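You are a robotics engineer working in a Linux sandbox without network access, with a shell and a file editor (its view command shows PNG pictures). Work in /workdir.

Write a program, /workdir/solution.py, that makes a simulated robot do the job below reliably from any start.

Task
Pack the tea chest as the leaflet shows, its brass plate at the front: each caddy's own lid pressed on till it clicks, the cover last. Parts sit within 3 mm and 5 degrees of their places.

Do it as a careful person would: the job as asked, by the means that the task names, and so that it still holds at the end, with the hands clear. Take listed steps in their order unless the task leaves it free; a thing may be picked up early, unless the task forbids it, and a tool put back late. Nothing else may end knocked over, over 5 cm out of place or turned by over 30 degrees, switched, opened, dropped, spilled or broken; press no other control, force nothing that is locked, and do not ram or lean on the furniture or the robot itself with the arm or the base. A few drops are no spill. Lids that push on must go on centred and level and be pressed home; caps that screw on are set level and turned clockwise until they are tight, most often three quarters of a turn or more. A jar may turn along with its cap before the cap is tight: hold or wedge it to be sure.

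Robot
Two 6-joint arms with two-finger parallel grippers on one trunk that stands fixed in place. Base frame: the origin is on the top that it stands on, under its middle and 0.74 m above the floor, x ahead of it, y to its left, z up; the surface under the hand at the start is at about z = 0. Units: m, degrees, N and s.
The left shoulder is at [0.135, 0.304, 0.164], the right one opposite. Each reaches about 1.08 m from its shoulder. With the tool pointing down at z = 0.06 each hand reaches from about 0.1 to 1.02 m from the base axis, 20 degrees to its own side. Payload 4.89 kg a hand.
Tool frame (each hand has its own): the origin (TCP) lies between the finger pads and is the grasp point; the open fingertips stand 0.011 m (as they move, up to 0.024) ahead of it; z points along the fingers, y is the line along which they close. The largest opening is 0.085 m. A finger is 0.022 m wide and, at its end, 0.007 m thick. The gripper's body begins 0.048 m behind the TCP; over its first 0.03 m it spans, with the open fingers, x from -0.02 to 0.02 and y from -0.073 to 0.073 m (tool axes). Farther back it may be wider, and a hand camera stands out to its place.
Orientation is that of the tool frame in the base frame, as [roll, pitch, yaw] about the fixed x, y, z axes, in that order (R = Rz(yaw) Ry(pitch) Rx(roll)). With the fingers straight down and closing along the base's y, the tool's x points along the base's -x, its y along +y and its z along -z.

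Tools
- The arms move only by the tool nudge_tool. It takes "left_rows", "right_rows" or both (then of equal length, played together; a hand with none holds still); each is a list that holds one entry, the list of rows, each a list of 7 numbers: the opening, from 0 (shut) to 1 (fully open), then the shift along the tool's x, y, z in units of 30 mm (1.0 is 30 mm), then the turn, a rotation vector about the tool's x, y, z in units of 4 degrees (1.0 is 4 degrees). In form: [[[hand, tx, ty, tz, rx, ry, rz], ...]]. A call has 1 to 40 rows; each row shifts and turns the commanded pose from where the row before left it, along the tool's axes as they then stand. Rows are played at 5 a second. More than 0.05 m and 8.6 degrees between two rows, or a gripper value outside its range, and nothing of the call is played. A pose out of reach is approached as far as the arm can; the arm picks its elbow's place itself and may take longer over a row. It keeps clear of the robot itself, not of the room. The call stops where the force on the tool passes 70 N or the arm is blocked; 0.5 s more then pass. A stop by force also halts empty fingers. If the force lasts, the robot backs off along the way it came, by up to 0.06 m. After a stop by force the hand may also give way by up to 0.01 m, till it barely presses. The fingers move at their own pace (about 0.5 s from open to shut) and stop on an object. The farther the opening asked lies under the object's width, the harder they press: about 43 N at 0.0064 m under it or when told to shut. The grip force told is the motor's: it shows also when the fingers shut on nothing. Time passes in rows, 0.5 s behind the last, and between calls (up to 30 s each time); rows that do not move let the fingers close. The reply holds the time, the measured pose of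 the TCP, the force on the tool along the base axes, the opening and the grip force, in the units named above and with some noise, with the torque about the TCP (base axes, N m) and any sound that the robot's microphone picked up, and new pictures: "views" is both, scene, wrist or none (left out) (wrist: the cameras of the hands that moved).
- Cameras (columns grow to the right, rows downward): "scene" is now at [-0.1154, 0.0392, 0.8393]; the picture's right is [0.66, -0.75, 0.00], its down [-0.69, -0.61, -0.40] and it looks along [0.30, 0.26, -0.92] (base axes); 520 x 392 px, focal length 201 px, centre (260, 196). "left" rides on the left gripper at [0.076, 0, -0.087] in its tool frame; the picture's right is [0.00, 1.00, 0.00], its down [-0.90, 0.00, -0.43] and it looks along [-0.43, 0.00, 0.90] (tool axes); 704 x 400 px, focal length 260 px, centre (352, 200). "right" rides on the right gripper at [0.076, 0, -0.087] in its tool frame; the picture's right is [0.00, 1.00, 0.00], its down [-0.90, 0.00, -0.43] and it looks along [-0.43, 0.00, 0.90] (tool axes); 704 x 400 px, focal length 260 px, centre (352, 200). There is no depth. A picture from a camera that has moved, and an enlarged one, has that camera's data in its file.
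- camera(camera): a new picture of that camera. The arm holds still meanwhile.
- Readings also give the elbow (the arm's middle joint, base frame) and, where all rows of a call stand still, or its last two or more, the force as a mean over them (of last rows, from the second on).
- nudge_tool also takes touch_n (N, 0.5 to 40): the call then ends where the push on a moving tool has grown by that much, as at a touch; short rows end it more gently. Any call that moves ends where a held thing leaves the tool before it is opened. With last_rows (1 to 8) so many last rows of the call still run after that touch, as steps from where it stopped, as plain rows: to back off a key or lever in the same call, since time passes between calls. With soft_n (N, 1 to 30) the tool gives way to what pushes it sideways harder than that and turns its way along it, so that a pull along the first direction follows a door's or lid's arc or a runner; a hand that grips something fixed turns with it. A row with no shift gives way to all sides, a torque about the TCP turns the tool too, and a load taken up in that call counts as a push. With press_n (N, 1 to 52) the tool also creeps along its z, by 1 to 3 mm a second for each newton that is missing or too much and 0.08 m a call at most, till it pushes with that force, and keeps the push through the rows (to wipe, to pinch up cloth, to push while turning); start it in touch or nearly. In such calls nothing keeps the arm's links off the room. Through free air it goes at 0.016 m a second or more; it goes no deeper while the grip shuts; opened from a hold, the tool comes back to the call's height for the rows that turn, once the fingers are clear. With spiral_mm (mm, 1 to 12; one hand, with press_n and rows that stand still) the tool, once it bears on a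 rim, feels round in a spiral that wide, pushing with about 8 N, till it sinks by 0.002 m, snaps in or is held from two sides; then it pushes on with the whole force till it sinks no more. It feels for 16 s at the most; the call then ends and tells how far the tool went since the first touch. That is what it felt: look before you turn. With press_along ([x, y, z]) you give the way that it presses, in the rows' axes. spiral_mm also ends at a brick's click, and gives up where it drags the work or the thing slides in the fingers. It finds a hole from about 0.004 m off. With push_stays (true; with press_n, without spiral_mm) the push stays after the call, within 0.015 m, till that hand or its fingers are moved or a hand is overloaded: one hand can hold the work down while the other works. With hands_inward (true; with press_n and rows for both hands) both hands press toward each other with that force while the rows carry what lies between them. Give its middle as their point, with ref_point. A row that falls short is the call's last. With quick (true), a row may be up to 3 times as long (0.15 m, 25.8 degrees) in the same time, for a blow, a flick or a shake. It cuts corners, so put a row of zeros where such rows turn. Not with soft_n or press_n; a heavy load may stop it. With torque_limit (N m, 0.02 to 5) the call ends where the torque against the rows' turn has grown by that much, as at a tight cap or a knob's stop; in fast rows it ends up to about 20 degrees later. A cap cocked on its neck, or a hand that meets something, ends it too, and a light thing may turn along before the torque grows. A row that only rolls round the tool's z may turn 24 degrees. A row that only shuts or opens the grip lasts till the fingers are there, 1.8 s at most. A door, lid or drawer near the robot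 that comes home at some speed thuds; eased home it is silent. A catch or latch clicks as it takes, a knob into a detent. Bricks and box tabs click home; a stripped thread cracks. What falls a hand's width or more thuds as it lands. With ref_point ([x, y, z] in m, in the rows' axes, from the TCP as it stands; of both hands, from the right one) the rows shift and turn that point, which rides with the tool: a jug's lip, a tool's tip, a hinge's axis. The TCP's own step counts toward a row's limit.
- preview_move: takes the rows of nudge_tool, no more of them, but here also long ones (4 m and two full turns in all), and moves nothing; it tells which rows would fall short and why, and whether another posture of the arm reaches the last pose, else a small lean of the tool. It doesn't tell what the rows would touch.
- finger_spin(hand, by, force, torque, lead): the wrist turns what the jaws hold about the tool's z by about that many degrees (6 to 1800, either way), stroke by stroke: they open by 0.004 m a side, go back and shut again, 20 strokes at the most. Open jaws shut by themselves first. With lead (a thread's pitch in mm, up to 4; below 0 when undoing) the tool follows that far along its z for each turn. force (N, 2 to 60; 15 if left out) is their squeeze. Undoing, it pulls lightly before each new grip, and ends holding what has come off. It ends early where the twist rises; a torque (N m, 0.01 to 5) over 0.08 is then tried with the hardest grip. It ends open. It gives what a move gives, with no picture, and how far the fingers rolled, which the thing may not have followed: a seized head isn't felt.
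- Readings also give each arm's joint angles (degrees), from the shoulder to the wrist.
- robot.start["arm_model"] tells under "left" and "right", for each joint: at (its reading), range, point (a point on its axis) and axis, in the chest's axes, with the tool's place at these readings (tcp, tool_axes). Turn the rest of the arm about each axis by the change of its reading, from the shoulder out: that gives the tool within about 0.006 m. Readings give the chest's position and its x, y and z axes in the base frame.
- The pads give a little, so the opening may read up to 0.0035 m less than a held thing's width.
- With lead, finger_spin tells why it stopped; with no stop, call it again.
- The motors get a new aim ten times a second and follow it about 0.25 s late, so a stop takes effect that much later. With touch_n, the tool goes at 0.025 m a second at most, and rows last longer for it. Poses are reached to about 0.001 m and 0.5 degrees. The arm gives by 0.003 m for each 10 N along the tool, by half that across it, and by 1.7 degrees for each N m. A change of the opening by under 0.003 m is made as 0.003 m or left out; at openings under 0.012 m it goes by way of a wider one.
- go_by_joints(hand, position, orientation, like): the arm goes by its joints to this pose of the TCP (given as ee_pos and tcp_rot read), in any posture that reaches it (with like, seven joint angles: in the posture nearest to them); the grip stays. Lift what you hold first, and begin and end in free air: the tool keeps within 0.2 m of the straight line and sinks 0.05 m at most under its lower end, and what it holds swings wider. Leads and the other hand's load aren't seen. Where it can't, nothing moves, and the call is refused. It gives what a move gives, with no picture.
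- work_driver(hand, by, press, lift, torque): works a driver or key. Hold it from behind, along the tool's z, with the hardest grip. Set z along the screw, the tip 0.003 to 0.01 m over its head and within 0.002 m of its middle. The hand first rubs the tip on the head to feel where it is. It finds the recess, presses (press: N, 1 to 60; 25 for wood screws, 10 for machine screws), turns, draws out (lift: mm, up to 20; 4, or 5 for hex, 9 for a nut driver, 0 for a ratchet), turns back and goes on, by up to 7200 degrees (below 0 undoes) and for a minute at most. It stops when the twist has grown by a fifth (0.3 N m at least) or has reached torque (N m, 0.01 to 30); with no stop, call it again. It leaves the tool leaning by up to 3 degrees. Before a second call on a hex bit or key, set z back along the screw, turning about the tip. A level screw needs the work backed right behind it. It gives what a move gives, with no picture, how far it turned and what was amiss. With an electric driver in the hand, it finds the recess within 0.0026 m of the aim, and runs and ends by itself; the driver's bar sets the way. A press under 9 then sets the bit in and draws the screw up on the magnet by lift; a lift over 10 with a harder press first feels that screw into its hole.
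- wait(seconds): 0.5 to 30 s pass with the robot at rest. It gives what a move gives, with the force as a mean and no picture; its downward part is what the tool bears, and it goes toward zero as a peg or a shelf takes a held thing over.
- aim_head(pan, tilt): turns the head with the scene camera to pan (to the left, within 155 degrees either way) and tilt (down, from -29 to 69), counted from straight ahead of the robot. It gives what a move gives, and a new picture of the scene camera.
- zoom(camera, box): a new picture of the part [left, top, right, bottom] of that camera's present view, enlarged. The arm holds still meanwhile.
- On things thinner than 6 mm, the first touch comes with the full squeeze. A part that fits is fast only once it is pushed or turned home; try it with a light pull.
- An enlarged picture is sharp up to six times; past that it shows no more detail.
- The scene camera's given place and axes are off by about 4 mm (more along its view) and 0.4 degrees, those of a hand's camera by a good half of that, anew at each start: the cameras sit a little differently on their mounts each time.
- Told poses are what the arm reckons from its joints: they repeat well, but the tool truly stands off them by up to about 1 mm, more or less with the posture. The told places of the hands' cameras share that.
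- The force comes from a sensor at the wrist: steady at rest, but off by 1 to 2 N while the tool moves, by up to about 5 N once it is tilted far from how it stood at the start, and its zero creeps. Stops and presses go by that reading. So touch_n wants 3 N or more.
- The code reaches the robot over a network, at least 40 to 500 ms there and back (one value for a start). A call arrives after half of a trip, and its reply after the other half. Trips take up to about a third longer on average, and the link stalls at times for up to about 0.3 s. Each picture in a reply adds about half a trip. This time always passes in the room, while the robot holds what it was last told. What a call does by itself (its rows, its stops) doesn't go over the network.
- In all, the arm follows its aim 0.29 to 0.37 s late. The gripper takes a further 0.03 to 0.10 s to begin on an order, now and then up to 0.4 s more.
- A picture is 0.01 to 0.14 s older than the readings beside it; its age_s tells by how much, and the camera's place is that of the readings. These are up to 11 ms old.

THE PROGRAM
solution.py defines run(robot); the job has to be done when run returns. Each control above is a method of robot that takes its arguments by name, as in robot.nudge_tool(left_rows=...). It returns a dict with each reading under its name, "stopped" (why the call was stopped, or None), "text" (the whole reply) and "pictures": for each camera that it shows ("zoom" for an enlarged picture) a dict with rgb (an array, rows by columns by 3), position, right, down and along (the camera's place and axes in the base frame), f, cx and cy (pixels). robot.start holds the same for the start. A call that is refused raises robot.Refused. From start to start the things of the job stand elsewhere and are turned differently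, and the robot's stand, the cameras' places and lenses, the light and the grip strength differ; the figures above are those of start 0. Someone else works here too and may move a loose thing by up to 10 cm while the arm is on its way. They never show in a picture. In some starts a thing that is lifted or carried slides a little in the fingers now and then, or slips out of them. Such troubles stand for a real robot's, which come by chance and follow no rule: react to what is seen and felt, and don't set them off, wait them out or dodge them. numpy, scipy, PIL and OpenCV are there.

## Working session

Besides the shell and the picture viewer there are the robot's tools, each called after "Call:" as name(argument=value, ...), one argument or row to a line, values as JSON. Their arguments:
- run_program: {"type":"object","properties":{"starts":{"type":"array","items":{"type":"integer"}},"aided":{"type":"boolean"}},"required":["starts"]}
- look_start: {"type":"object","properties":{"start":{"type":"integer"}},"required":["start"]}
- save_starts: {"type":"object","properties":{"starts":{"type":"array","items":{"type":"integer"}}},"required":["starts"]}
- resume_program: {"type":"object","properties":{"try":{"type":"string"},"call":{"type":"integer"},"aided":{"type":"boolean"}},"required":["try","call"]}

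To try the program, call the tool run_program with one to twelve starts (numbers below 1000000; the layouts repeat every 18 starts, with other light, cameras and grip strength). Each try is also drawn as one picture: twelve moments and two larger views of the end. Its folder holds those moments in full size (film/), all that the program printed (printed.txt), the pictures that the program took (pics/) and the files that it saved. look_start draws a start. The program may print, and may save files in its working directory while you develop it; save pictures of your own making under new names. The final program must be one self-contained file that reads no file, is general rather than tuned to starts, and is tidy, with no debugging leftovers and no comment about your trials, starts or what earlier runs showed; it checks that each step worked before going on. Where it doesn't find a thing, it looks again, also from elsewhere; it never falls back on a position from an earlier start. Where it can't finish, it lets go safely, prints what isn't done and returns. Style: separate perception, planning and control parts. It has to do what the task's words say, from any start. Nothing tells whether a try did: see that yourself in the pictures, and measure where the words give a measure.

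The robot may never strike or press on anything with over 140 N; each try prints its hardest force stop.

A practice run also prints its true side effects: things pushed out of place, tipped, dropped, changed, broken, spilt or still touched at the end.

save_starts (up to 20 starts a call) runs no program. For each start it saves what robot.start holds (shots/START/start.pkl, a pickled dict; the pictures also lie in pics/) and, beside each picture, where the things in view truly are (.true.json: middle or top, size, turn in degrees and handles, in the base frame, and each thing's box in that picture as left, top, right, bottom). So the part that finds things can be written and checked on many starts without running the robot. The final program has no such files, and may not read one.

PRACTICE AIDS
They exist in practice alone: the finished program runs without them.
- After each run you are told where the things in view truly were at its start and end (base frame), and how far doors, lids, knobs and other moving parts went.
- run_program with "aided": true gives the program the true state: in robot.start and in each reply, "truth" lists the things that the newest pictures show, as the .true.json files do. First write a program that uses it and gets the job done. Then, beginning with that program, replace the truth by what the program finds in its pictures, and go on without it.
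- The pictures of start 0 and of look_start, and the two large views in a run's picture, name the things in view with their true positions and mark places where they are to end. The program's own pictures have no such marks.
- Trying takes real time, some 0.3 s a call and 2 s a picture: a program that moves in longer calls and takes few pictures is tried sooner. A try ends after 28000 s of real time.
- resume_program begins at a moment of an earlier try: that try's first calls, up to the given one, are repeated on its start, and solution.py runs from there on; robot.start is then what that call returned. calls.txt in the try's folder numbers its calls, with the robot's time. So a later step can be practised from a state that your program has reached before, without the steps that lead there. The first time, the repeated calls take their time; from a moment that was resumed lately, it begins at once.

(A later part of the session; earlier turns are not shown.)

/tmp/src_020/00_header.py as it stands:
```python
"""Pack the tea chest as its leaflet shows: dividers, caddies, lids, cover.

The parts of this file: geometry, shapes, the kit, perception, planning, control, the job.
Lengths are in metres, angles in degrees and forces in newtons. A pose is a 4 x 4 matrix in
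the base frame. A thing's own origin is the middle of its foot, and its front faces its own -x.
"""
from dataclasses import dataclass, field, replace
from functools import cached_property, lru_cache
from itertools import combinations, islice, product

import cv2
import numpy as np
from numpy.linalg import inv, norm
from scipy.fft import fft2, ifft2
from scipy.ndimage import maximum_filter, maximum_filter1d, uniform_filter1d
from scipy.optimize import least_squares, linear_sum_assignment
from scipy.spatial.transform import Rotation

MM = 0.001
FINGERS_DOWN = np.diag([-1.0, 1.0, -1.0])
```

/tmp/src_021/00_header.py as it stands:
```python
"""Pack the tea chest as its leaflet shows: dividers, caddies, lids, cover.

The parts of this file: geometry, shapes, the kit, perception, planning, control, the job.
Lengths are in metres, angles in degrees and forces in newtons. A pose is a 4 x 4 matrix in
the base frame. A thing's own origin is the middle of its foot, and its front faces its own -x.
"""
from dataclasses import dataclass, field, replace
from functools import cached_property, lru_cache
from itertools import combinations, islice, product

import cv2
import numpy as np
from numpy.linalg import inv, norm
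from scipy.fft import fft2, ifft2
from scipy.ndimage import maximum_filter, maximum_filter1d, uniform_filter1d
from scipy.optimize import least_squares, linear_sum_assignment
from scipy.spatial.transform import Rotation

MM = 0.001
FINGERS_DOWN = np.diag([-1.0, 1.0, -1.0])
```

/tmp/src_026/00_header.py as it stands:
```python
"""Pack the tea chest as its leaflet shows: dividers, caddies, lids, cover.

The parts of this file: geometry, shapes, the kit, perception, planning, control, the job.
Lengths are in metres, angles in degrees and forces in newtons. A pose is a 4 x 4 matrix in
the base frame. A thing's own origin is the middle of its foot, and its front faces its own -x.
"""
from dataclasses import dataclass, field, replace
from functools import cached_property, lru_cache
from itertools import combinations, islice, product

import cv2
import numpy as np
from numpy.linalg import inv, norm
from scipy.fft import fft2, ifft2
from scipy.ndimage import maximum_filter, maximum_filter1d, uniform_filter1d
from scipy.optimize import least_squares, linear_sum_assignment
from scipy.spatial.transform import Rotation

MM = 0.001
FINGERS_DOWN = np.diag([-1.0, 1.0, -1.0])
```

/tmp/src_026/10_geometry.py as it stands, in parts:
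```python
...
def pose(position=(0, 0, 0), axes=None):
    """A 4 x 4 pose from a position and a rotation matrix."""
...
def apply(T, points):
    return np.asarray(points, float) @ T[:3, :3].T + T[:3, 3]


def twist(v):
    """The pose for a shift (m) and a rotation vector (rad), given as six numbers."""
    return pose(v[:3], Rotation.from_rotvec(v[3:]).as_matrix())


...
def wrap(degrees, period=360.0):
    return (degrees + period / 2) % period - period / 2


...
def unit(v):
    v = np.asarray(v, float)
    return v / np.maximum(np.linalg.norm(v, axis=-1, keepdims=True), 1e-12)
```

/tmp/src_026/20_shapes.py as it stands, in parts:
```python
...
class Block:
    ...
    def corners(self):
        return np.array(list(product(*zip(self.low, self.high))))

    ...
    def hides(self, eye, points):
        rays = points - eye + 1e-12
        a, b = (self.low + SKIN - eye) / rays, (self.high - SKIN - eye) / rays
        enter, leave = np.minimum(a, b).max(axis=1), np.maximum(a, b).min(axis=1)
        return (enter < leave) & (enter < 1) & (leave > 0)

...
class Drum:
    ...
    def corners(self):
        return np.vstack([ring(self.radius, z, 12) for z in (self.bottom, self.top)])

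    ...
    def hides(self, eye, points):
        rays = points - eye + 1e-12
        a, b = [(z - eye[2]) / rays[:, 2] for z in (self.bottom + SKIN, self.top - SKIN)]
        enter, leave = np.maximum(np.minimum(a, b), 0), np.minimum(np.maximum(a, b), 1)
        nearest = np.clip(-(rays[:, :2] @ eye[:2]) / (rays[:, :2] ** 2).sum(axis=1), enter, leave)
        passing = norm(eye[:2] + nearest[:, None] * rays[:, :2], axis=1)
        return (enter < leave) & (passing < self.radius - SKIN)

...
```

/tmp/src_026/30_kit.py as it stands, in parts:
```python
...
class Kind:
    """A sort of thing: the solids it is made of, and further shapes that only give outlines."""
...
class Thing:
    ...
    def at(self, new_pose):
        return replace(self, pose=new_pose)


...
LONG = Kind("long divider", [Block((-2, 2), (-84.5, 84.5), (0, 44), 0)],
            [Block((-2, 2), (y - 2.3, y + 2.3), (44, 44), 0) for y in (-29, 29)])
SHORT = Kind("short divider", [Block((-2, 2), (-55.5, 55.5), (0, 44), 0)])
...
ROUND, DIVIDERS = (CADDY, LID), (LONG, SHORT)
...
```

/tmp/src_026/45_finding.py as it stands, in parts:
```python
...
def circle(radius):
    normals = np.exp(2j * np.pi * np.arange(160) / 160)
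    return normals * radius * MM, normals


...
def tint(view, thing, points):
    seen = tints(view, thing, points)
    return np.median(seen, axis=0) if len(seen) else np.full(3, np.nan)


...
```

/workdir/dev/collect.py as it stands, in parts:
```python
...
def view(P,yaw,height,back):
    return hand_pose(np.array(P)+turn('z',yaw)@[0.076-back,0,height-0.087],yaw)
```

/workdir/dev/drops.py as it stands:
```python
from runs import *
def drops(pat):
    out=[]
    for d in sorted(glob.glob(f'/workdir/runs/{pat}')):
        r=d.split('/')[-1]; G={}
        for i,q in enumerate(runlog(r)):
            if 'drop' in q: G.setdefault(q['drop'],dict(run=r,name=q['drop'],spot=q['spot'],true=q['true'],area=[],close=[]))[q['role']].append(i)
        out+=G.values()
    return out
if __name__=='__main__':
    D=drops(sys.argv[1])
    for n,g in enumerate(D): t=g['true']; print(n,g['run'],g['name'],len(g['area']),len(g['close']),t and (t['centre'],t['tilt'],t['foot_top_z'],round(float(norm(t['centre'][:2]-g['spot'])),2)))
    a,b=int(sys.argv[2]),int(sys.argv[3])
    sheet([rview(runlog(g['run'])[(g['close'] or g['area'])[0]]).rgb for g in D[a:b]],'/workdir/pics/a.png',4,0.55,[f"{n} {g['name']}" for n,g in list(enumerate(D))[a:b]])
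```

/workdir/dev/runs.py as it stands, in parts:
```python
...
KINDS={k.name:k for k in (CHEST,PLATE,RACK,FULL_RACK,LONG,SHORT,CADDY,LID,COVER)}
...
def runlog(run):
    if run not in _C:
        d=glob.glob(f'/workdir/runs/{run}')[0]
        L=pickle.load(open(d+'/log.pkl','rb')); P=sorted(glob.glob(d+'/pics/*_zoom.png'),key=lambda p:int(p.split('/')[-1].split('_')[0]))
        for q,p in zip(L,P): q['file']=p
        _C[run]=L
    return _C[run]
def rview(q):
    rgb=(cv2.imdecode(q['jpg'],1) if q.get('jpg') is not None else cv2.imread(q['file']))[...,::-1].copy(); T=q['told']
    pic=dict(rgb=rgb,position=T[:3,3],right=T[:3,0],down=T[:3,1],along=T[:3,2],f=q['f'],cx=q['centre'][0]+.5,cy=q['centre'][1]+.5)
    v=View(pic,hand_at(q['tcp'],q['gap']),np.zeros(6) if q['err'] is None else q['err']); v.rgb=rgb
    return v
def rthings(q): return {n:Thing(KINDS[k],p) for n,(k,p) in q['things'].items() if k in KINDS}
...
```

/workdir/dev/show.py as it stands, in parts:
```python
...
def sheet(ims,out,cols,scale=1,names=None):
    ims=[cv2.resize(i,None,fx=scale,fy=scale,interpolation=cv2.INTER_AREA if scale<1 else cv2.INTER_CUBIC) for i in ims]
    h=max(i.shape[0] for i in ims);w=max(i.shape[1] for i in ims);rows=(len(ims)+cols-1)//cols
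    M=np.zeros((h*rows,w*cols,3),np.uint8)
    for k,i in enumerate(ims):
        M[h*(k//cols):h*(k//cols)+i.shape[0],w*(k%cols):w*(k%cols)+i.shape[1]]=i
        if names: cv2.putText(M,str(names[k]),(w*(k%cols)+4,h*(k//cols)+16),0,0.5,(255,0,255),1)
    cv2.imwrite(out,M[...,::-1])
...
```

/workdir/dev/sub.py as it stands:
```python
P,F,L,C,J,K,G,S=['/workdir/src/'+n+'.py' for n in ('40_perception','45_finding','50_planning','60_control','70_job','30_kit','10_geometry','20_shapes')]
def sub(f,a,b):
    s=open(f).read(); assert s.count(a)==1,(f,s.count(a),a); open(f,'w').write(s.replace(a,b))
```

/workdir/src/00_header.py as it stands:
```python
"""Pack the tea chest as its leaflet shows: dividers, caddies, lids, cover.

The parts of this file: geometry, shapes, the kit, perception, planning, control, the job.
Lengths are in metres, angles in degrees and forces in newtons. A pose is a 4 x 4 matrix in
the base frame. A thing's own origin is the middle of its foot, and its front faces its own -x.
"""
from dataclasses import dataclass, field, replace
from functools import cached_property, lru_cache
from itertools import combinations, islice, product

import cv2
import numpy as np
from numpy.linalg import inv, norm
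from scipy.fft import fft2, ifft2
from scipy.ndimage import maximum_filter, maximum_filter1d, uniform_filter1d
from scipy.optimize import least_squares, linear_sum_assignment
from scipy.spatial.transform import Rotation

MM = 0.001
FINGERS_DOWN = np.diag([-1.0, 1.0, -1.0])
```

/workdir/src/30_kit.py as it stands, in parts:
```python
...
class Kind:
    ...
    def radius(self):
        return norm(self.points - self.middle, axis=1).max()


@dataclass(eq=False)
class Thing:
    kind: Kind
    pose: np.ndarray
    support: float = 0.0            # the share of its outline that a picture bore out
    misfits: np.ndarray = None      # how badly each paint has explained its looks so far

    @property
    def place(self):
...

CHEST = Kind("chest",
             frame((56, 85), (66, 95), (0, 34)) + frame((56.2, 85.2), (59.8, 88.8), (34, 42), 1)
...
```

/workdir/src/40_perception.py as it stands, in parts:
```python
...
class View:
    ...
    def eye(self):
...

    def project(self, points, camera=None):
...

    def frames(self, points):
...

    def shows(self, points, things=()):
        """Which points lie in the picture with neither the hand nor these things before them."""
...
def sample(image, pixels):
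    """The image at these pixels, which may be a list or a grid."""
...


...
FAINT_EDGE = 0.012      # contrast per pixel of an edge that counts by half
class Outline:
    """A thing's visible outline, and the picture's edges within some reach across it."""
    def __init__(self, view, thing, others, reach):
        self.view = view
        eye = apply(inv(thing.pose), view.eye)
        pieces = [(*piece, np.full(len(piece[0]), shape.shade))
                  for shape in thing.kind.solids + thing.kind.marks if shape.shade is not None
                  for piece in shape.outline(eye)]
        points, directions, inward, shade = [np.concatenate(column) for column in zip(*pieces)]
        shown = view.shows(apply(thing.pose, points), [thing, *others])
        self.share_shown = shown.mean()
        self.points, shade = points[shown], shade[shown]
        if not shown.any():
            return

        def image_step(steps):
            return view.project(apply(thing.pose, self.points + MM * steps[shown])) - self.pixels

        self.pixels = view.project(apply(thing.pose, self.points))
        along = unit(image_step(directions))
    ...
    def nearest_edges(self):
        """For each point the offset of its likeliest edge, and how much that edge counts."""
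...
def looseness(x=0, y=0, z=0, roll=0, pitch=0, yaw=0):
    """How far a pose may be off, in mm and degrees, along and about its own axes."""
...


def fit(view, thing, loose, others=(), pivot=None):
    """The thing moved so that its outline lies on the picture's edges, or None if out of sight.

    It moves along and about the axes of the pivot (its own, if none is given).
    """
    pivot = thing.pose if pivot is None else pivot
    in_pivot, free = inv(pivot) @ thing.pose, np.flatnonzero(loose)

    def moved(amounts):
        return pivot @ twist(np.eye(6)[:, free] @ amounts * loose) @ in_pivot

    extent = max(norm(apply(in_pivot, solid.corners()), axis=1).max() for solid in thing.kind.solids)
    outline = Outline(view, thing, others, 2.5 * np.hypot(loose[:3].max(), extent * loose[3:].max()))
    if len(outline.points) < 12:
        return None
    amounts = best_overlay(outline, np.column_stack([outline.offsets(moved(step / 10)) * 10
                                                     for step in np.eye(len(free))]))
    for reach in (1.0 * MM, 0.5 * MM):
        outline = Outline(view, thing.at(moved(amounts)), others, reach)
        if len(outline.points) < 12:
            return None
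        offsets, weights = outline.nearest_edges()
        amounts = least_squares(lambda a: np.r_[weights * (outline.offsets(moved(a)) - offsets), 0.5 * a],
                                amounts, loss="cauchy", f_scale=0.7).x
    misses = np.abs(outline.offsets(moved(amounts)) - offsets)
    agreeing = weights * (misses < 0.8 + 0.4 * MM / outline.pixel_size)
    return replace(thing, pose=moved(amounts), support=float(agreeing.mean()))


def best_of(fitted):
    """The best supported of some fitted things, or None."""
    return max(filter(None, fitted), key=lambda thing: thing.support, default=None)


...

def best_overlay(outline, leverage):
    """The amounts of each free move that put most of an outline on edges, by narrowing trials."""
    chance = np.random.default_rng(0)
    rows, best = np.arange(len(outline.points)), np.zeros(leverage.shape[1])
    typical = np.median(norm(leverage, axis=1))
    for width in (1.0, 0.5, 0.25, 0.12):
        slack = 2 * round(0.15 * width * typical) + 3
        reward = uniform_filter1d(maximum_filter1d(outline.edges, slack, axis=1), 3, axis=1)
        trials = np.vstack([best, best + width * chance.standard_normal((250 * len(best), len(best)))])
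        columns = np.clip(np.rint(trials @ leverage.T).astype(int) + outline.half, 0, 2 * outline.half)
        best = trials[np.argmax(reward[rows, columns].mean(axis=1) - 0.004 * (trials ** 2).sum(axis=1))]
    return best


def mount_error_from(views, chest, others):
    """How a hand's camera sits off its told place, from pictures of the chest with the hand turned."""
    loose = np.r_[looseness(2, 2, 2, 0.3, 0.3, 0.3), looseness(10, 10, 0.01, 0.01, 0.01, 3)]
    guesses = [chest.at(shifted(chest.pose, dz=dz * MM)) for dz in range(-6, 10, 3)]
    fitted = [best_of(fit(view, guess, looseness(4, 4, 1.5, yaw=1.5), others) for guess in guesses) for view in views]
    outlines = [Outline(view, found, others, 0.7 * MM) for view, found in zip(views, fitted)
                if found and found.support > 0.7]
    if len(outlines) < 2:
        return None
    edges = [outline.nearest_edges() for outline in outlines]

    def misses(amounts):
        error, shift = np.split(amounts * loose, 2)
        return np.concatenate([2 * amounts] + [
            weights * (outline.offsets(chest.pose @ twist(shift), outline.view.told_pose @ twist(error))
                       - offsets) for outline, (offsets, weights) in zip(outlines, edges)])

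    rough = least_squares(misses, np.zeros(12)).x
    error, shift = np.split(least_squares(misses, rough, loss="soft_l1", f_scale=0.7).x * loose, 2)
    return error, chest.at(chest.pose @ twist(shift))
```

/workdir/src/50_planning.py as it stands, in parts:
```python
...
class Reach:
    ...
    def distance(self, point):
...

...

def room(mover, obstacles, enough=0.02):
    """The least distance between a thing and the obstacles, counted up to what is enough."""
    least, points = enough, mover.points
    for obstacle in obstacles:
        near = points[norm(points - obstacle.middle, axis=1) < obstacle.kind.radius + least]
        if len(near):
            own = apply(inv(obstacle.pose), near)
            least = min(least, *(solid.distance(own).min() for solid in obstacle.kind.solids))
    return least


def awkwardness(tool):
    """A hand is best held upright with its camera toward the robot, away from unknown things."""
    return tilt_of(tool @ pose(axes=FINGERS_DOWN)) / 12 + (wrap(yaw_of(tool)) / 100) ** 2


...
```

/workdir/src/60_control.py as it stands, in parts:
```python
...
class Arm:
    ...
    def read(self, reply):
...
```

View /workdir/pics/a.png

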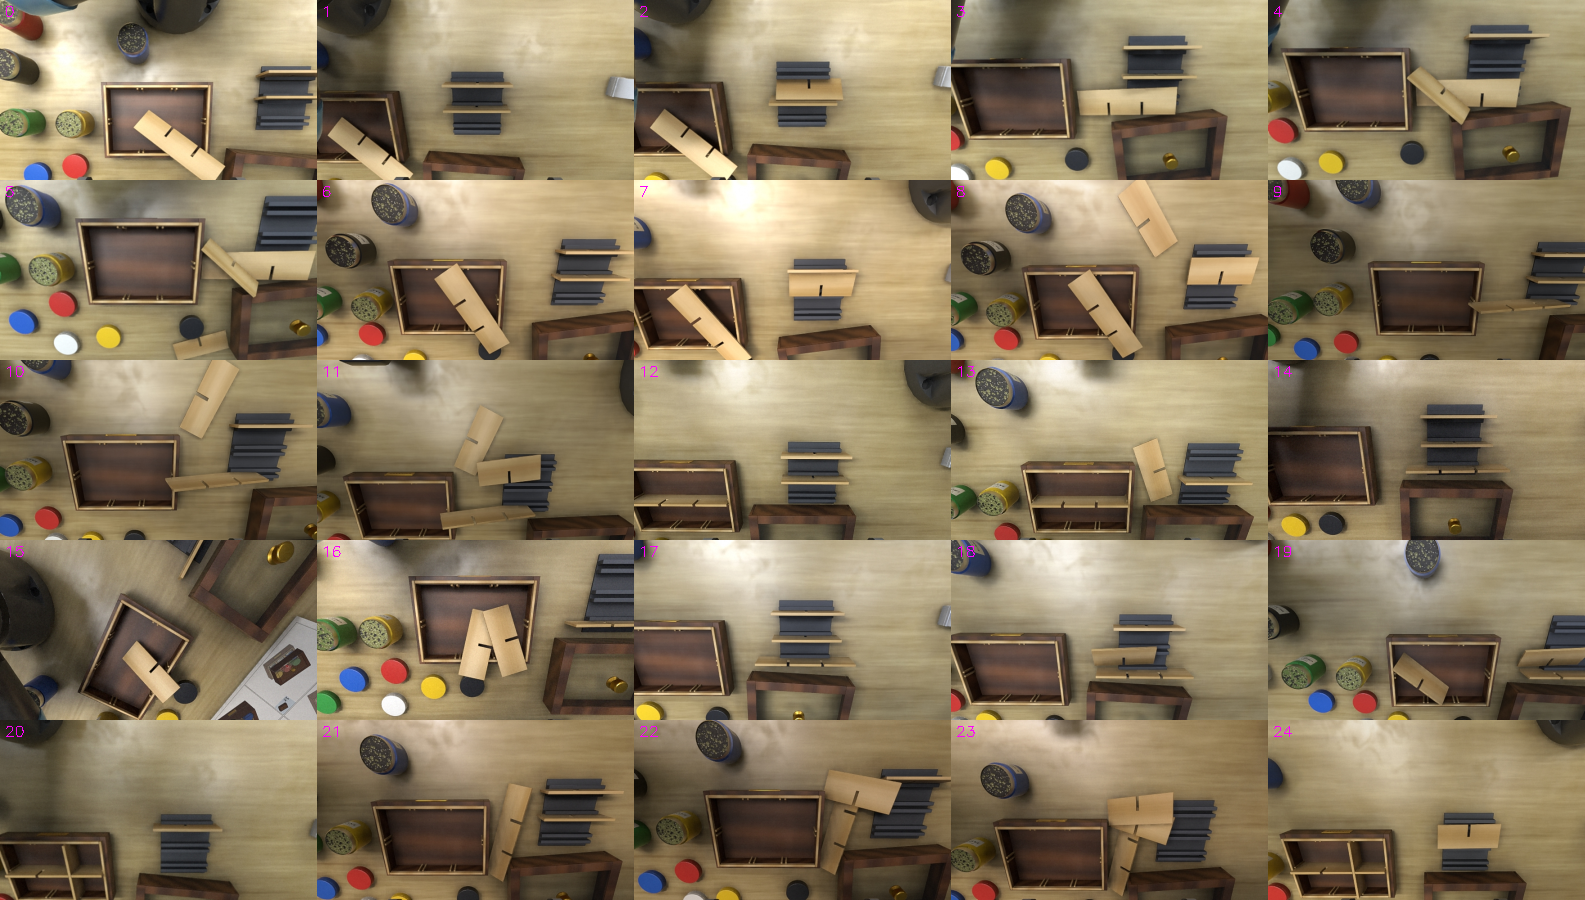

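```bash
cd /workdir; cp -r src dev/backup/src_030; grep -n "share_shown" src/*.py | cut -c1-120; cd dev; python3 - <<'E'
from sub import *
import re
sub(K,'''        return norm(self.points - self.middle, axis=1).max()
''','''        return norm(self.points - self.middle, axis=1).max()

    def outline(self, eye):
        """The outline that an eye sees: points, its direction there, the way inward, and its shade."""
        pieces = [(*piece, np.full(len(piece[0]), shape.shade))
                  for shape in self.solids + self.marks if shape.shade is not None
                  for piece in shape.outline(eye)]
        columns = [np.concatenate(column) for column in zip(*pieces)]
        hidden = np.any([solid.hides(eye, columns[0]) for solid in self.solids], axis=0)
        return [column[~hidden] for column in columns]
''')
sub(P,'''        eye = apply(inv(thing.pose), view.eye)
        pieces = [(*piece, np.full(len(piece[0]), shape.shade))
                  for shape in thing.kind.solids + thing.kind.marks if shape.shade is not None
                  for piece in shape.outline(eye)]
        points, directions, inward, shade = [np.concatenate(column) for column in zip(*pieces)]
        shown = view.shows(apply(thing.pose, points), [thing, *others])
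        self.share_shown = shown.mean()
''','''        points, directions, inward, shade = thing.kind.outline(apply(inv(thing.pose), view.eye))
        shown = view.shows(apply(thing.pose, points), others)
''')
s=open(P).read()
a=s.index('def fit(view, thing'); b=s.index('def best_of')
s=s[:a]+'''def fit(views, thing, loose, others=(), pivot=None):
    """The thing moved so that its outline lies on the pictures' edges, or None if out of sight.

    It moves along and about the axes of the pivot (its own, if none is given).
    """
    pivot = thing.pose if pivot is None else pivot
    in_pivot, free = inv(pivot) @ thing.pose, np.flatnonzero(loose)

    def moved(amounts):
        return pivot @ twist(np.eye(6)[:, free] @ amounts * loose) @ in_pivot

    def outlines_at(amounts, reach):
        outlines = [Outline(view, thing.at(moved(amounts)), others, reach) for view in views]
        return [outline for outline in outlines if len(outline.points) >= 12]

    def offsets_at(amounts):
        return np.concatenate([outline.offsets(moved(amounts)) for outline in outlines])

    extent = max(norm(apply(in_pivot, solid.corners()), axis=1).max() for solid in thing.kind.solids)
    outlines = outlines_at(np.zeros(len(free)), 2.5 * np.hypot(loose[:3].max(), extent * loose[3:].max()))
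    if not outlines:
        return None
    amounts = best_overlay(outlines, np.column_stack([offsets_at(step / 10) * 10 for step in np.eye(len(free))]))
    for reach in (1.0 * MM, 0.5 * MM):
        outlines = outlines_at(amounts, reach)
        if not outlines:
            return None
        offsets, weights = np.hstack([outline.nearest_edges() for outline in outlines])
        amounts = least_squares(lambda a: np.r_[weights * (offsets_at(a) - offsets), 0.5 * a],
                                amounts, loss="cauchy", f_scale=0.7).x
    leeway = 0.8 + 0.4 * MM / np.concatenate([outline.pixel_size for outline in outlines])
    agreeing = weights * (np.abs(offsets_at(amounts) - offsets) < leeway)
    return replace(thing, pose=moved(amounts), support=float(agreeing.mean()))


'''+s[b:]
a=s.index('def best_overlay'); b=s.index('def mount_error_from')
s=s[:a]+'''def best_overlay(outlines, leverage):
    """The amounts of each free move that put most of the outlines on edges, by narrowing trials."""
    half = max(outline.half for outline in outlines)
    edges = np.vstack([np.pad(outline.edges, ((0, 0), (half - outline.half,) * 2)) for outline in outlines])
    chance = np.random.default_rng(0)
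    rows, best = np.arange(len(edges)), np.zeros(leverage.shape[1])
    typical = np.median(norm(leverage, axis=1))
    for width in (1.0, 0.5, 0.25, 0.12):
        slack = 2 * round(0.15 * width * typical) + 3
        reward = uniform_filter1d(maximum_filter1d(edges, slack, axis=1), 3, axis=1)
        trials = np.vstack([best, best + width * chance.standard_normal((250 * len(best), len(best)))])
        columns = np.clip(np.rint(trials @ leverage.T).astype(int) + half, 0, 2 * half)
        best = trials[np.argmax(reward[rows, columns].mean(axis=1) - 0.004 * (trials ** 2).sum(axis=1))]
    return best


'''+s[b:]
open(P,'w').write(s)
for f in (P,F,J):
    s=open(f).read(); s=re.sub(r'(?<![a-z_])fit\(view,','fit([view],',s); open(f,'w').write(s)
E
cat > /workdir/src/46_fallen.py <<'E'


# ---------------------------------------------------------------- perception: things in any attitude

SLANTS = 12     # a picture's edges are sorted into so many directions


def slant_of(steps):
    """The number of an image direction, which is given as a complex number."""
    return np.rint(np.angle(steps) * SLANTS / np.pi).astype(int) % SLANTS


class EdgeMap:
    """A picture's clean edges, and for each direction how near each pixel lies to one of them."""

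    def __init__(self, view):
        self.view = view
        slope = view.contrast[0] + 1j * view.contrast[1]
        power, doubled = (np.abs(slope) ** 2).mean(axis=-1), (slope ** 2).mean(axis=-1)
        self.normals = np.exp(0.5j * np.angle(gaussian_filter(doubled, 1)))
        pixels = np.moveaxis(np.indices(power.shape)[::-1], 0, -1)
        across = np.stack([self.normals.real, self.normals.imag], axis=-1)
        crest = power >= np.maximum(*[sample(power, pixels + side * across)[..., 0] for side in (-1, 1)])
        straight = np.abs(gaussian_filter(doubled, 2.5)) > 0.6 * gaussian_filter(power, 2.5)
        self.edges = crest & straight & (power > FAINT_EDGE ** 2)
        slants = slant_of(1j * self.normals)
        self.distances = np.array([distance_transform_edt(~self.edges | (np.abs(wrap(slants - slant, SLANTS)) > 1))
                                   for slant in range(SLANTS)], np.float32)

    def cells(self, pixels):
        """Rows and columns."""
        return tuple(np.moveaxis(np.clip(np.rint(pixels), 0, self.view.size - 1).astype(int), -1, 0)[::-1])

    def planes(self, points):
        """The normals of the planes through the eye in which the edges seen at these points lie."""
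        normals = self.normals[self.cells(self.view.project(points))]
        along = np.column_stack([-normals.imag, normals.real, 0 * normals.real]) @ self.view.pose[:3, :3].T
        return unit(np.cross(points - self.view.eye, along))

    def overlap(self, kind, middles, axes, blur):
        """For each of many poses, the share of a kind's outline that lies on edges."""
        camera = self.view.pose
        axes, middles = camera[:3, :3].T @ axes, apply(inv(camera), middles)
        ways, points, directions = outline_table(kind)
        nearest = np.argmin(np.einsum("ni,nij->nj", middles, axes) @ ways.T, axis=1)
        points, directions = [column[nearest] @ axes.transpose(0, 2, 1) for column in (points, directions)]
        rays = (points + middles[:, None]) / (points[..., 2:] + middles[:, None, 2:])
        steps = (directions - directions[..., 2:] * rays) @ (1, 1j, 0)
        distances = self.distances[(slant_of(steps), *self.cells(rays[..., :2] * self.view.f + self.view.centre))]
        return np.mean(1 / (1 + (distances / blur) ** 2), axis=1)


@lru_cache
def outline_table(kind):
    """Ways toward an eye, and for each some points of the outline, from the middle, with its direction."""
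    ways = unit(np.random.default_rng(0).standard_normal((200, 3)))
    outlines = [kind.outline(kind.middle + 0.3 * way)[:2] for way in ways]
    table = np.array([np.array(outline)[:, np.linspace(0, len(outline[0]) - 1, 30).astype(int)] for outline in outlines])
    return ways, table[:, 0] - kind.middle, table[:, 1]


def strange_edges(maps, spot, known, chance):
    """Points in space, with their directions, where the pictures agree on an edge that no known thing has."""
    points = chance.uniform((-0.2, -0.2, 0), (0.2, 0.2, 0.11), (1500000, 3)) + (*spot[:2], 0)
    for edge_map in maps:
        points = points[edge_map.view.frames(points)]
        near_edges = edge_map.distances.min(axis=0) <= 1
        points = points[near_edges[edge_map.cells(edge_map.view.project(points))]]
    planes = np.stack([edge_map.planes(points) for edge_map in maps], axis=1)
    _, spreads, directions = np.linalg.svd(planes)
    strange = (spreads[:, -1] < 0.1) & (distance_to(known, points) > 0.003)
    return points[strange], directions[strange, -1]


def axes_along(directions, chance):
    """Axes whose x runs along each direction, rolled at random."""
    sideways = unit(np.cross(directions, chance.standard_normal(directions.shape)))
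    return np.stack([directions, sideways, np.cross(directions, sideways)], axis=-1)


def rough_poses(views, kind, spot, known):
    """Poses in which a kind's outline lies along strange edges near a spot, the likeliest first."""
    chance, maps = np.random.default_rng(0), [EdgeMap(view) for view in views]
    anchors, bearings = strange_edges(maps, spot, known, chance)
    if not len(anchors):
        return
    points, directions = [column.reshape(-1, 3) for column in outline_table(kind)[1:]]
    there, own = chance.integers(len(anchors), size=60000), chance.integers(len(points), size=60000)
    axes = axes_along(bearings[there], chance) @ axes_along(directions[own], chance).transpose(0, 2, 1)
    middles = anchors[there] - np.einsum("nij,nj->ni", axes, points[own])

    def scores(middles, axes, blur):
        lowest = middles[:, 2] + (axes[:, 2] @ (kind.points[::3] - kind.middle).T).min(axis=1)
        return (np.mean([edge_map.overlap(kind, middles, axes, blur) for edge_map in maps], axis=0)
                - 30 * np.maximum(np.abs(lowest - 0.03) - 0.033, 0))

    best = np.argsort(-scores(middles, axes, 4))[:600]
    middles, axes = middles[best], axes[best]
    for width in np.geomspace(4, 0.7, 60):
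        tried = (middles + 0.5 * width * MM * chance.standard_normal(middles.shape),
                 Rotation.from_rotvec(0.7 * width * MM / kind.radius * chance.standard_normal(middles.shape)).as_matrix() @ axes)
        score, new_score = scores(middles, axes, 1 + width), scores(*tried, 1 + width)
        better = new_score > score
        middles[better], axes[better] = tried[0][better], tried[1][better]
    taken = []
    for index in np.argsort(-np.maximum(score, new_score)):
        thing = Thing(kind, pose(middles[index], axes[index]) @ pose(-kind.middle), score[index])
        if room(thing, known) > -0.004 and all(distance_to([other], thing.points).max() > 0.006 for other in taken):
            taken.append(thing)
            yield thing


def fit_freely(views, thing, others):
    """The thing fitted to pictures from several sides, free to shift and to turn any way."""
    angle = np.degrees(2 * MM / thing.kind.radius)
    loose = looseness(1.5, 1.5, 1.5, angle, angle * (2 if thing.kind in DIVIDERS else 1), 0 if thing.kind in ROUND else angle)
    return fit(views, thing, loose, others, thing.pose @ pose(thing.kind.middle))
E
cd /workdir/dev; python3 - <<'E'
from sub import *
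sub('/workdir/src/00_header.py','from scipy.ndimage import maximum_filter, maximum_filter1d, uniform_filter1d','from scipy.ndimage import (distance_transform_edt, gaussian_filter, maximum_filter, maximum_filter1d,\n                           uniform_filter1d)')
s=open(L).read(); a=s.index('def room('); b=s.index('def awkwardness'); room=s[a:b]; open(L,'w').write(s[:a]+s[b:])
sub(K,'''CHEST = Kind("chest",''','''def distance_to(things, points):
    """How far each point lies from the nearest of these things."""
    least = np.full(len(points), np.inf)
    for thing in things:
        own = apply(inv(thing.pose), points)
        least = np.min([least, *(solid.distance(own) for solid in thing.kind.solids)], axis=0)
    return least


def room(mover, obstacles, enough=0.02):
    """The least distance between a thing and the obstacles, counted up to what is enough."""
    least, points = enough, mover.points
    for obstacle in obstacles:
        near = points[norm(points - obstacle.middle, axis=1) < obstacle.kind.radius + least]
        if len(near):
            least = min(least, distance_to([obstacle], near).min())
    return least


CHEST = Kind("chest",''')
E
cat > t_loc.py <<'E'
from drops import *
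D=drops('029*')+drops('028*')+drops('030*')
def kind_of(n): return LONG if 'long' in n else SHORT if 'short' in n else KINDS[n.split()[-1]]
if __name__=='__main__':
  ims=[];labs=[]
  for n in range(int(sys.argv[1]),min(len(D),int(sys.argv[2]))):
    g=D[n]; Lg=runlog(g['run']); vs=[rview(Lg[i]) for i in g['area']]; known=list(rthings(Lg[g['area'][0]]).values()); kind=kind_of(g['name'])
    t0=time.time(); R=list(islice(rough_poses(vs,kind,g['spot'],known),6)); t1=time.time()
    Fi=[fit_freely(vs,r,known) for r in R]
    tc=np.array(g['true']['centre'])
    print(n,g['name'][:10],f"t{g['true']['tilt']} {t1-t0:.0f}+{time.time()-t1:.0f}s",' | '.join(f"{r.support:.2f} {f.support:.2f} e{norm(f.middle-tc)*1000:.0f}" for r,f in zip(R,Fi) if f),flush=True)
E
python3 t_loc.py 0 41 2>&1 | cut -c1-170 | tail -45
```

```text
src/40_perception.py:75:        self.share_shown = shown.mean()
0 long divid t108 3+0s 0.77 0.86 e115 | 0.74 0.83 e117 | 0.72 0.69 e115 | 0.72 0.76 e116 | 0.72 0.76 e113 | 0.68 0.69 e126
1 first shor t1 3+0s 0.71 0.69 e30 | 0.73 0.88 e112 | 0.72 0.50 e98 | 0.71 0.74 e1 | 0.70 0.49 e102 | 0.70 0.54 e87
2 second sho t43 3+0s 0.71 0.46 e103 | 0.71 0.60 e105 | 0.71 0.85 e4 | 0.71 0.49 e108 | 0.71 0.52 e105 | 0.71 0.54 e115
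3 long divid t89 3+1s 0.80 0.90 e2 | 0.73 0.83 e73 | 0.72 0.74 e6 | 0.72 0.89 e2 | 0.71 0.77 e6 | 0.69 0.78 e6
4 first shor t32 2+0s 0.75 0.89 e1 | 0.72 0.77 e125 | 0.72 0.70 e128 | 0.71 0.69 e144 | 0.70 0.57 e129 | 0.70 0.85 e152
5 second sho t90 3+0s 0.78 0.78 e152 | 0.76 0.75 e166 | 0.76 0.68 e173 | 0.75 0.72 e176 | 0.75 0.70 e263 | 0.74 0.63 e161
6 long divid t90 3+0s 0.79 0.91 e1 | 0.73 0.76 e91 | 0.70 0.72 e87 | 0.67 0.61 e108 | 0.67 0.62 e90 | 0.65 0.60 e96
7 first shor t75 2+0s 0.72 0.91 e1 | 0.71 0.62 e34 | 0.69 0.68 e49 | 0.69 0.68 e20 | 0.69 0.47 e99 | 0.68 0.40 e107
8 second sho t90 2+0s 0.75 0.90 e190 | 0.74 0.69 e242 | 0.73 0.69 e240 | 0.72 0.73 e123 | 0.72 0.79 e163 | 0.71 0.61 e240
9 long divid t15 2+0s 0.76 0.70 e190 | 0.74 0.74 e171 | 0.73 0.71 e152 | 0.73 0.73 e187 | 0.71 0.78 e165 | 0.72 0.85 e171
10 first shor t90 2+0s 0.78 0.83 e218 | 0.76 0.87 e230 | 0.76 0.89 e214 | 0.76 0.79 e222 | 0.76 0.78 e224 | 0.75 0.81 e216
11 second sho t90 2+0s 0.78 0.93 e2 | 0.78 0.46 e167 | 0.72 0.81 e104 | 0.71 0.66 e169 | 0.70 0.80 e103 | 0.70 0.30 e76
12 first shor t0 2+0s 0.76 0.44 e61 | 0.74 0.52 e64 | 0.74 0.53 e59 | 0.73 0.66 e30 | 0.73 0.35 e81 | 0.73 0.68 e40
13 second sho t90 3+0s 0.78 0.85 e162 | 0.78 0.85 e158 | 0.77 0.82 e144 | 0.77 0.74 e155 | 0.77 0.79 e150 | 0.76 0.40 e182
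14 long divid t0 2+0s 0.76 0.86 e30 | 0.73 0.74 e28 | 0.71 0.55 e51 | 0.71 0.67 e33 | 0.70 0.64 e45 | 0.70 0.84 e28
15 first shor t95 2+0s 0.83 0.75 e96 | 0.77 0.71 e102 | 0.78 0.93 e97 | 0.77 0.77 e97 | 0.77 0.97 e2 | 0.77 0.69 e98
16 second sho t80 2+0s 0.79 0.77 e107 | 0.79 0.75 e114 | 0.79 0.77 e112 | 0.79 0.92 e1 | 0.77 0.74 e106 | 0.77 0.81 e110
17 long divid t0 2+0s 0.69 0.75 e37 | 0.68 0.68 e14 | 0.67 0.70 e40 | 0.67 0.44 e41 | 0.66 0.73 e36 | 0.67 0.73 e6
18 first shor t55 2+0s 0.75 0.80 e63 | 0.74 0.72 e53 | 0.74 0.64 e75 | 0.73 0.75 e4 | 0.73 0.61 e54 | 0.72 0.65 e68
19 second sho t144 2+0s 0.80 0.81 e63 | 0.80 0.80 e66 | 0.79 0.80 e65 | 0.79 0.86 e59 | 0.79 0.76 e68 | 0.79 0.79 e74
20 second sho t0 2+0s 0.72 0.64 e44 | 0.70 0.34 e94 | 0.70 0.69 e9 | 0.69 0.78 e110 | 0.69 0.64 e44 | 0.69 0.51 e101
21 long divid t46 2+0s 0.74 0.88 e142 | 0.72 0.78 e145 | 0.72 0.69 e137 | 0.71 0.96 e148 | 0.71 0.69 e160 | 0.69 0.77 e137
22 first shor t90 2+0s 0.81 0.74 e180 | 0.80 0.83 e200 | 0.78 0.72 e173 | 0.79 0.76 e200 | 0.78 0.81 e177 | 0.78 0.87 e181
23 second sho t81 2+0s 0.76 0.90 e125 | 0.75 0.78 e182 | 0.73 0.96 e128 | 0.73 0.96 e200 | 0.73 0.90 e210 | 0.73 0.82 e193
24 second sho t90 2+0s 0.77 0.95 e1 | 0.75 0.83 e84 | 0.75 0.94 e1 | 0.74 0.70 e84 | 0.73 0.95 e1 | 0.73 0.70 e67
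25 second sho t7 2+0s 0.76 0.41 e230 | 0.75 0.79 e257 | 0.75 0.64 e261 | 0.74 0.73 e251 | 0.74 0.78 e238 | 0.74 0.72 e238
26 green cadd t0 2+0s 0.76 0.80 e70 | 0.71 0.75 e9 | 0.69 0.69 e2 | 0.69 0.67 e2 | 0.66 0.74 e2 | 0.65 0.75 e70
27 red caddy t90 2+0s 0.66 0.61 e220 | 0.67 0.67 e222 | 0.66 0.86 e119 | 0.65 0.56 e246 | 0.65 0.58 e222 | 0.65 0.56 e169
28 yellow cad t0 2+0s 0.77 0.84 e3 | 0.75 0.83 e3 | 0.71 0.65 e127 | 0.70 0.70 e5 | 0.70 0.82 e3 | 0.70 0.83 e3
29 green lid t180 2+0s 0.83 0.93 e154 | 0.82 0.70 e147 | 0.81 0.75 e161 | 0.78 0.93 e154 | 0.72 0.74 e147 | 0.75 0.89 e240
30 green cadd t71 3+0s 0.71 0.66 e192 | 0.68 0.58 e132 | 0.67 0.65 e132 | 0.67 0.66 e132 | 0.66 0.63 e134 | 0.66 0.67 e135
31 red caddy t90 3+0s 0.70 0.74 e141 | 0.70 0.75 e205 | 0.70 0.55 e146 | 0.69 0.51 e177 | 0.68 0.62 e91 | 0.67 0.64 e133
32 yellow cad t141 2+0s 0.81 0.91 e1 | 0.68 0.66 e83 | 0.67 0.57 e80 | 0.67 0.64 e90 | 0.66 0.60 e80 | 0.66 0.55 e89
33 white cadd t90 2+0s 0.67 0.81 e1 | 0.65 0.62 e10 | 0.63 0.38 e172 | 0.62 0.72 e128 | 0.61 0.35 e166 | 0.61 0.38 e226
34 green cadd t90 2+0s 0.68 0.55 e389 | 0.67 0.60 e394 | 0.66 0.57 e395 | 0.66 0.60 e441 | 0.65 0.55 e453 | 0.65 0.59 e397
35 red caddy t0 2+0s 0.77 0.83 e1 | 0.74 0.79 e8 | 0.73 0.82 e1 | 0.68 0.62 e204 | 0.68 0.66 e213 | 0.65 0.44 e205
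36 green cadd t90 2+0s 0.69 0.72 e68 | 0.69 0.62 e193 | 0.68 0.57 e140 | 0.68 0.61 e140 | 0.67 0.55 e196 | 0.67 0.56 e83
37 red caddy t0 2+0s 0.66 0.56 e94 | 0.69 0.70 e9 | 0.67 0.61 e97 | 0.66 0.56 e100 | 0.65 0.55 e98 | 0.65 0.68 e10
38 yellow cad t90 2+0s 0.73 0.82 e2 | 0.68 0.61 e147 | 0.65 0.74 e173 | 0.64 0.58 e149 | 0.64 0.83 e2 | 0.63 0.63 e146
39 blue caddy t90 2+0s 0.68 0.58 e225 | 0.67 0.55 e231 | 0.67 0.57 e231 | 0.67 0.56 e188 | 0.66 0.51 e162 | 0.66 0.54 e183
40 green lid t180 3+0s 0.90 0.96 e224 | 0.81 0.79 e162 | 0.78 0.76 e162 | 0.78 0.85 e162 | 0.77 0.79 e162 | 0.76 0.76 e162
```

```bash
cd /workdir/dev; cat > t_loc2.py <<'E'
from t_loc import *
def draw(im,v,t,col):
    for p in v.project(apply(t.pose,t.kind.outline(apply(inv(t.pose),v.eye))[0])): cv2.circle(im,tuple(np.rint(p).astype(int)),1,col,-1)
if __name__=='__main__':
  ims=[]
  for n in map(int,sys.argv[1:]):
    g=D[n]; Lg=runlog(g['run']); vs=[rview(Lg[i]) for i in g['area']]; known=list(rthings(Lg[g['area'][0]]).values()); kind=kind_of(g['name'])
    R=list(islice(rough_poses(vs,kind,g['spot'],known),1)); f=fit_freely(vs,R[0],known)
    for v in vs[:2]:
        im=v.rgb.copy(); im[EdgeMap(v).edges]=(0,255,255); draw(im,v,f,(255,0,0)); ims.append(im)
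  sheet(ims,'/workdir/pics/a.png',2,1.0,['']*len(ims))
E
python3 t_loc2.py 10 13 29 | cut -c1-200
```

```text
(no output)
```

View /workdir/pics/a.png

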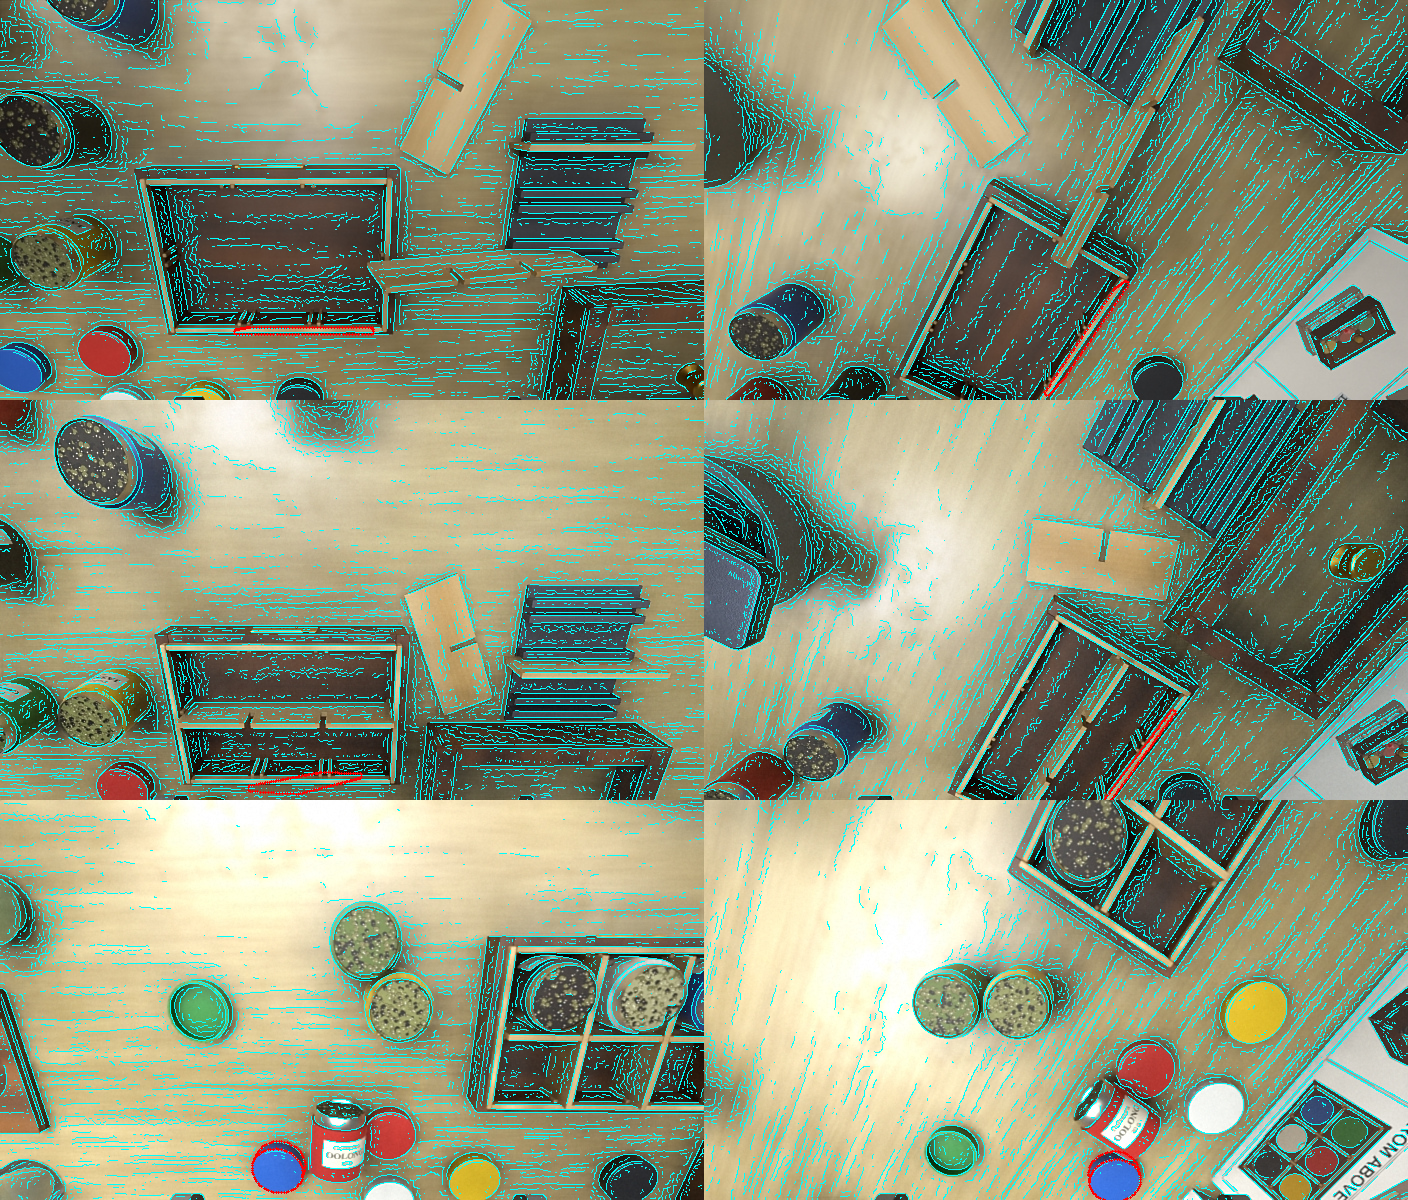

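```bash
cd /workdir/dev; cat > t_tint.py <<'E'
from t_loc import *
for n in range(26):
    g=D[n]; Lg=runlog(g['run']); vs=[rview(Lg[i]) for i in g['close']]; known=list(rthings(Lg[g['close'][0]]).values()); kind=kind_of(g['name'])
    tc=np.array(g['true']['centre'])
    R=[r for r in islice(rough_poses(vs,kind,tc,known),60) if norm(r.middle-tc)<.008]
    f=best_of(fit_freely(vs,r,known) for r in R)
    if not f: continue
    out=[]
    for v in vs:
        s=np.sign(apply(inv(f.pose),v.eye)[0]); pts=[(s*.0021,y,z) for y in (-.045,-.015,.015,.045) for z in (.01,.022,.034)]
        out.append(tint(v,f,pts))
    print(n,g['true']['tilt'],f"{f.support:.2f} e{norm(f.middle-tc)*1000:.1f}",*out,flush=True)
E
python3 t_tint.py 2>&1 | cut -c1-150 | tail -30
```

```text
0 108 0.91 e1.8 [-0.01  0.01  0.23] [-0.02 -0.07  0.32] [0.01 0.03 0.17]
1 1 0.69 e5.0 [ 0.02 -0.03 -0.32] [-0.05  0.19 -0.28] [-0.02  0.11 -0.33]
2 43 0.82 e1.8 [ 0.06 -0.08  0.01] [ 0.07 -0.09 -0.02] [ 0.06 -0.1  -0.01]
3 89 0.83 e3.0 [ 0.03 -0.07  0.37] [ 0.02 -0.1   0.37] [ 0.02 -0.03  0.2 ]
4 32 0.90 e0.8 [ 0.07 -0.15  0.3 ] [ 0.08 -0.18  0.24] [ 0.04 -0.17  0.29]
5 90 0.85 e2.4 [ 0.09 -0.17  0.11] [ 0.09 -0.17  0.08] [ 0.07 -0.21  0.16]
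6 90 0.87 e1.4 [ 0.01 -0.01  0.28] [ 0.01 -0.01  0.17] [0.01 0.03 0.11]
7 75 0.90 e0.9 [ 0.03 -0.03  0.1 ] [ 0.03 -0.04  0.1 ] [ 0.04 -0.04  0.05]
8 90 0.92 e1.8 [ 0.07 -0.08  0.04] [ 0.06 -0.05  0.11] [ 0.06 -0.07  0.03]
9 15 0.84 e1.4 [ 0.05 -0.1   0.11] [ 0.04 -0.07 -0.03] [ 0.04 -0.05 -0.04]
10 90 0.83 e1.9 [ 0.02 -0.01  0.1 ] [0.02 0.01 0.13] [ 0.02 -0.02  0.09]
11 90 0.90 e2.0 [ 0.05 -0.09  0.1 ] [ 0.04 -0.05  0.08] [ 0.03 -0.06  0.05]
12 0 0.88 e0.7 [ 0.03 -0.07 -0.07] [ 0.04 -0.08 -0.01] [ 0.04 -0.08  0.02]
13 90 0.84 e1.4 [ 0.07 -0.18  0.23] [ 0.03 -0.07  0.19] [ 0.02 -0.12  0.22]
14 0 0.76 e1.1 [ 0.02 -0.05 -0.06] [ 0.02 -0.07 -0.07] [ 0.03 -0.06 -0.1 ]
15 95 0.95 e1.2 [-0.04 -0.01  0.42] [-0.06 -0.02  0.33] [ 0.01 -0.11  0.35]
16 80 0.86 e1.3 [-0.01 -0.11  0.37] [ 0.03 -0.05  0.19] [ 0.07 -0.21  0.19]
17 0 0.80 e1.5 [ 0.02 -0.1  -0.11] [ 0.03 -0.06 -0.15] [ 0.03 -0.07 -0.13]
18 55 0.90 e1.4 [-0.   -0.12  0.11] [ 0.01 -0.1   0.08] [ 0.05 -0.11  0.02]
19 144 0.95 e1.3 [-0.03 -0.13  0.2 ] [ 0.03 -0.13  0.03] [ 0.02 -0.04  0.03]
20 0 0.71 e5.1 [ 0.11 -0.2  -0.12] [ 0.01  0.05 -0.06] [ 0.02  0.05 -0.12]
22 90 0.81 e1.7 [ 0.01 -0.06  0.27] [ 0.02 -0.02  0.2 ] [-0.01  0.02  0.16]
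23 81 0.91 e1.1 [ 0.06 -0.14  0.12] [ 0.05 -0.1   0.06] [ 0.03 -0.02  0.07]
24 90 0.87 e1.4 [ 0.07 -0.09  0.09] [ 0.06 -0.08  0.09] [0.05 0.01 0.14]
```

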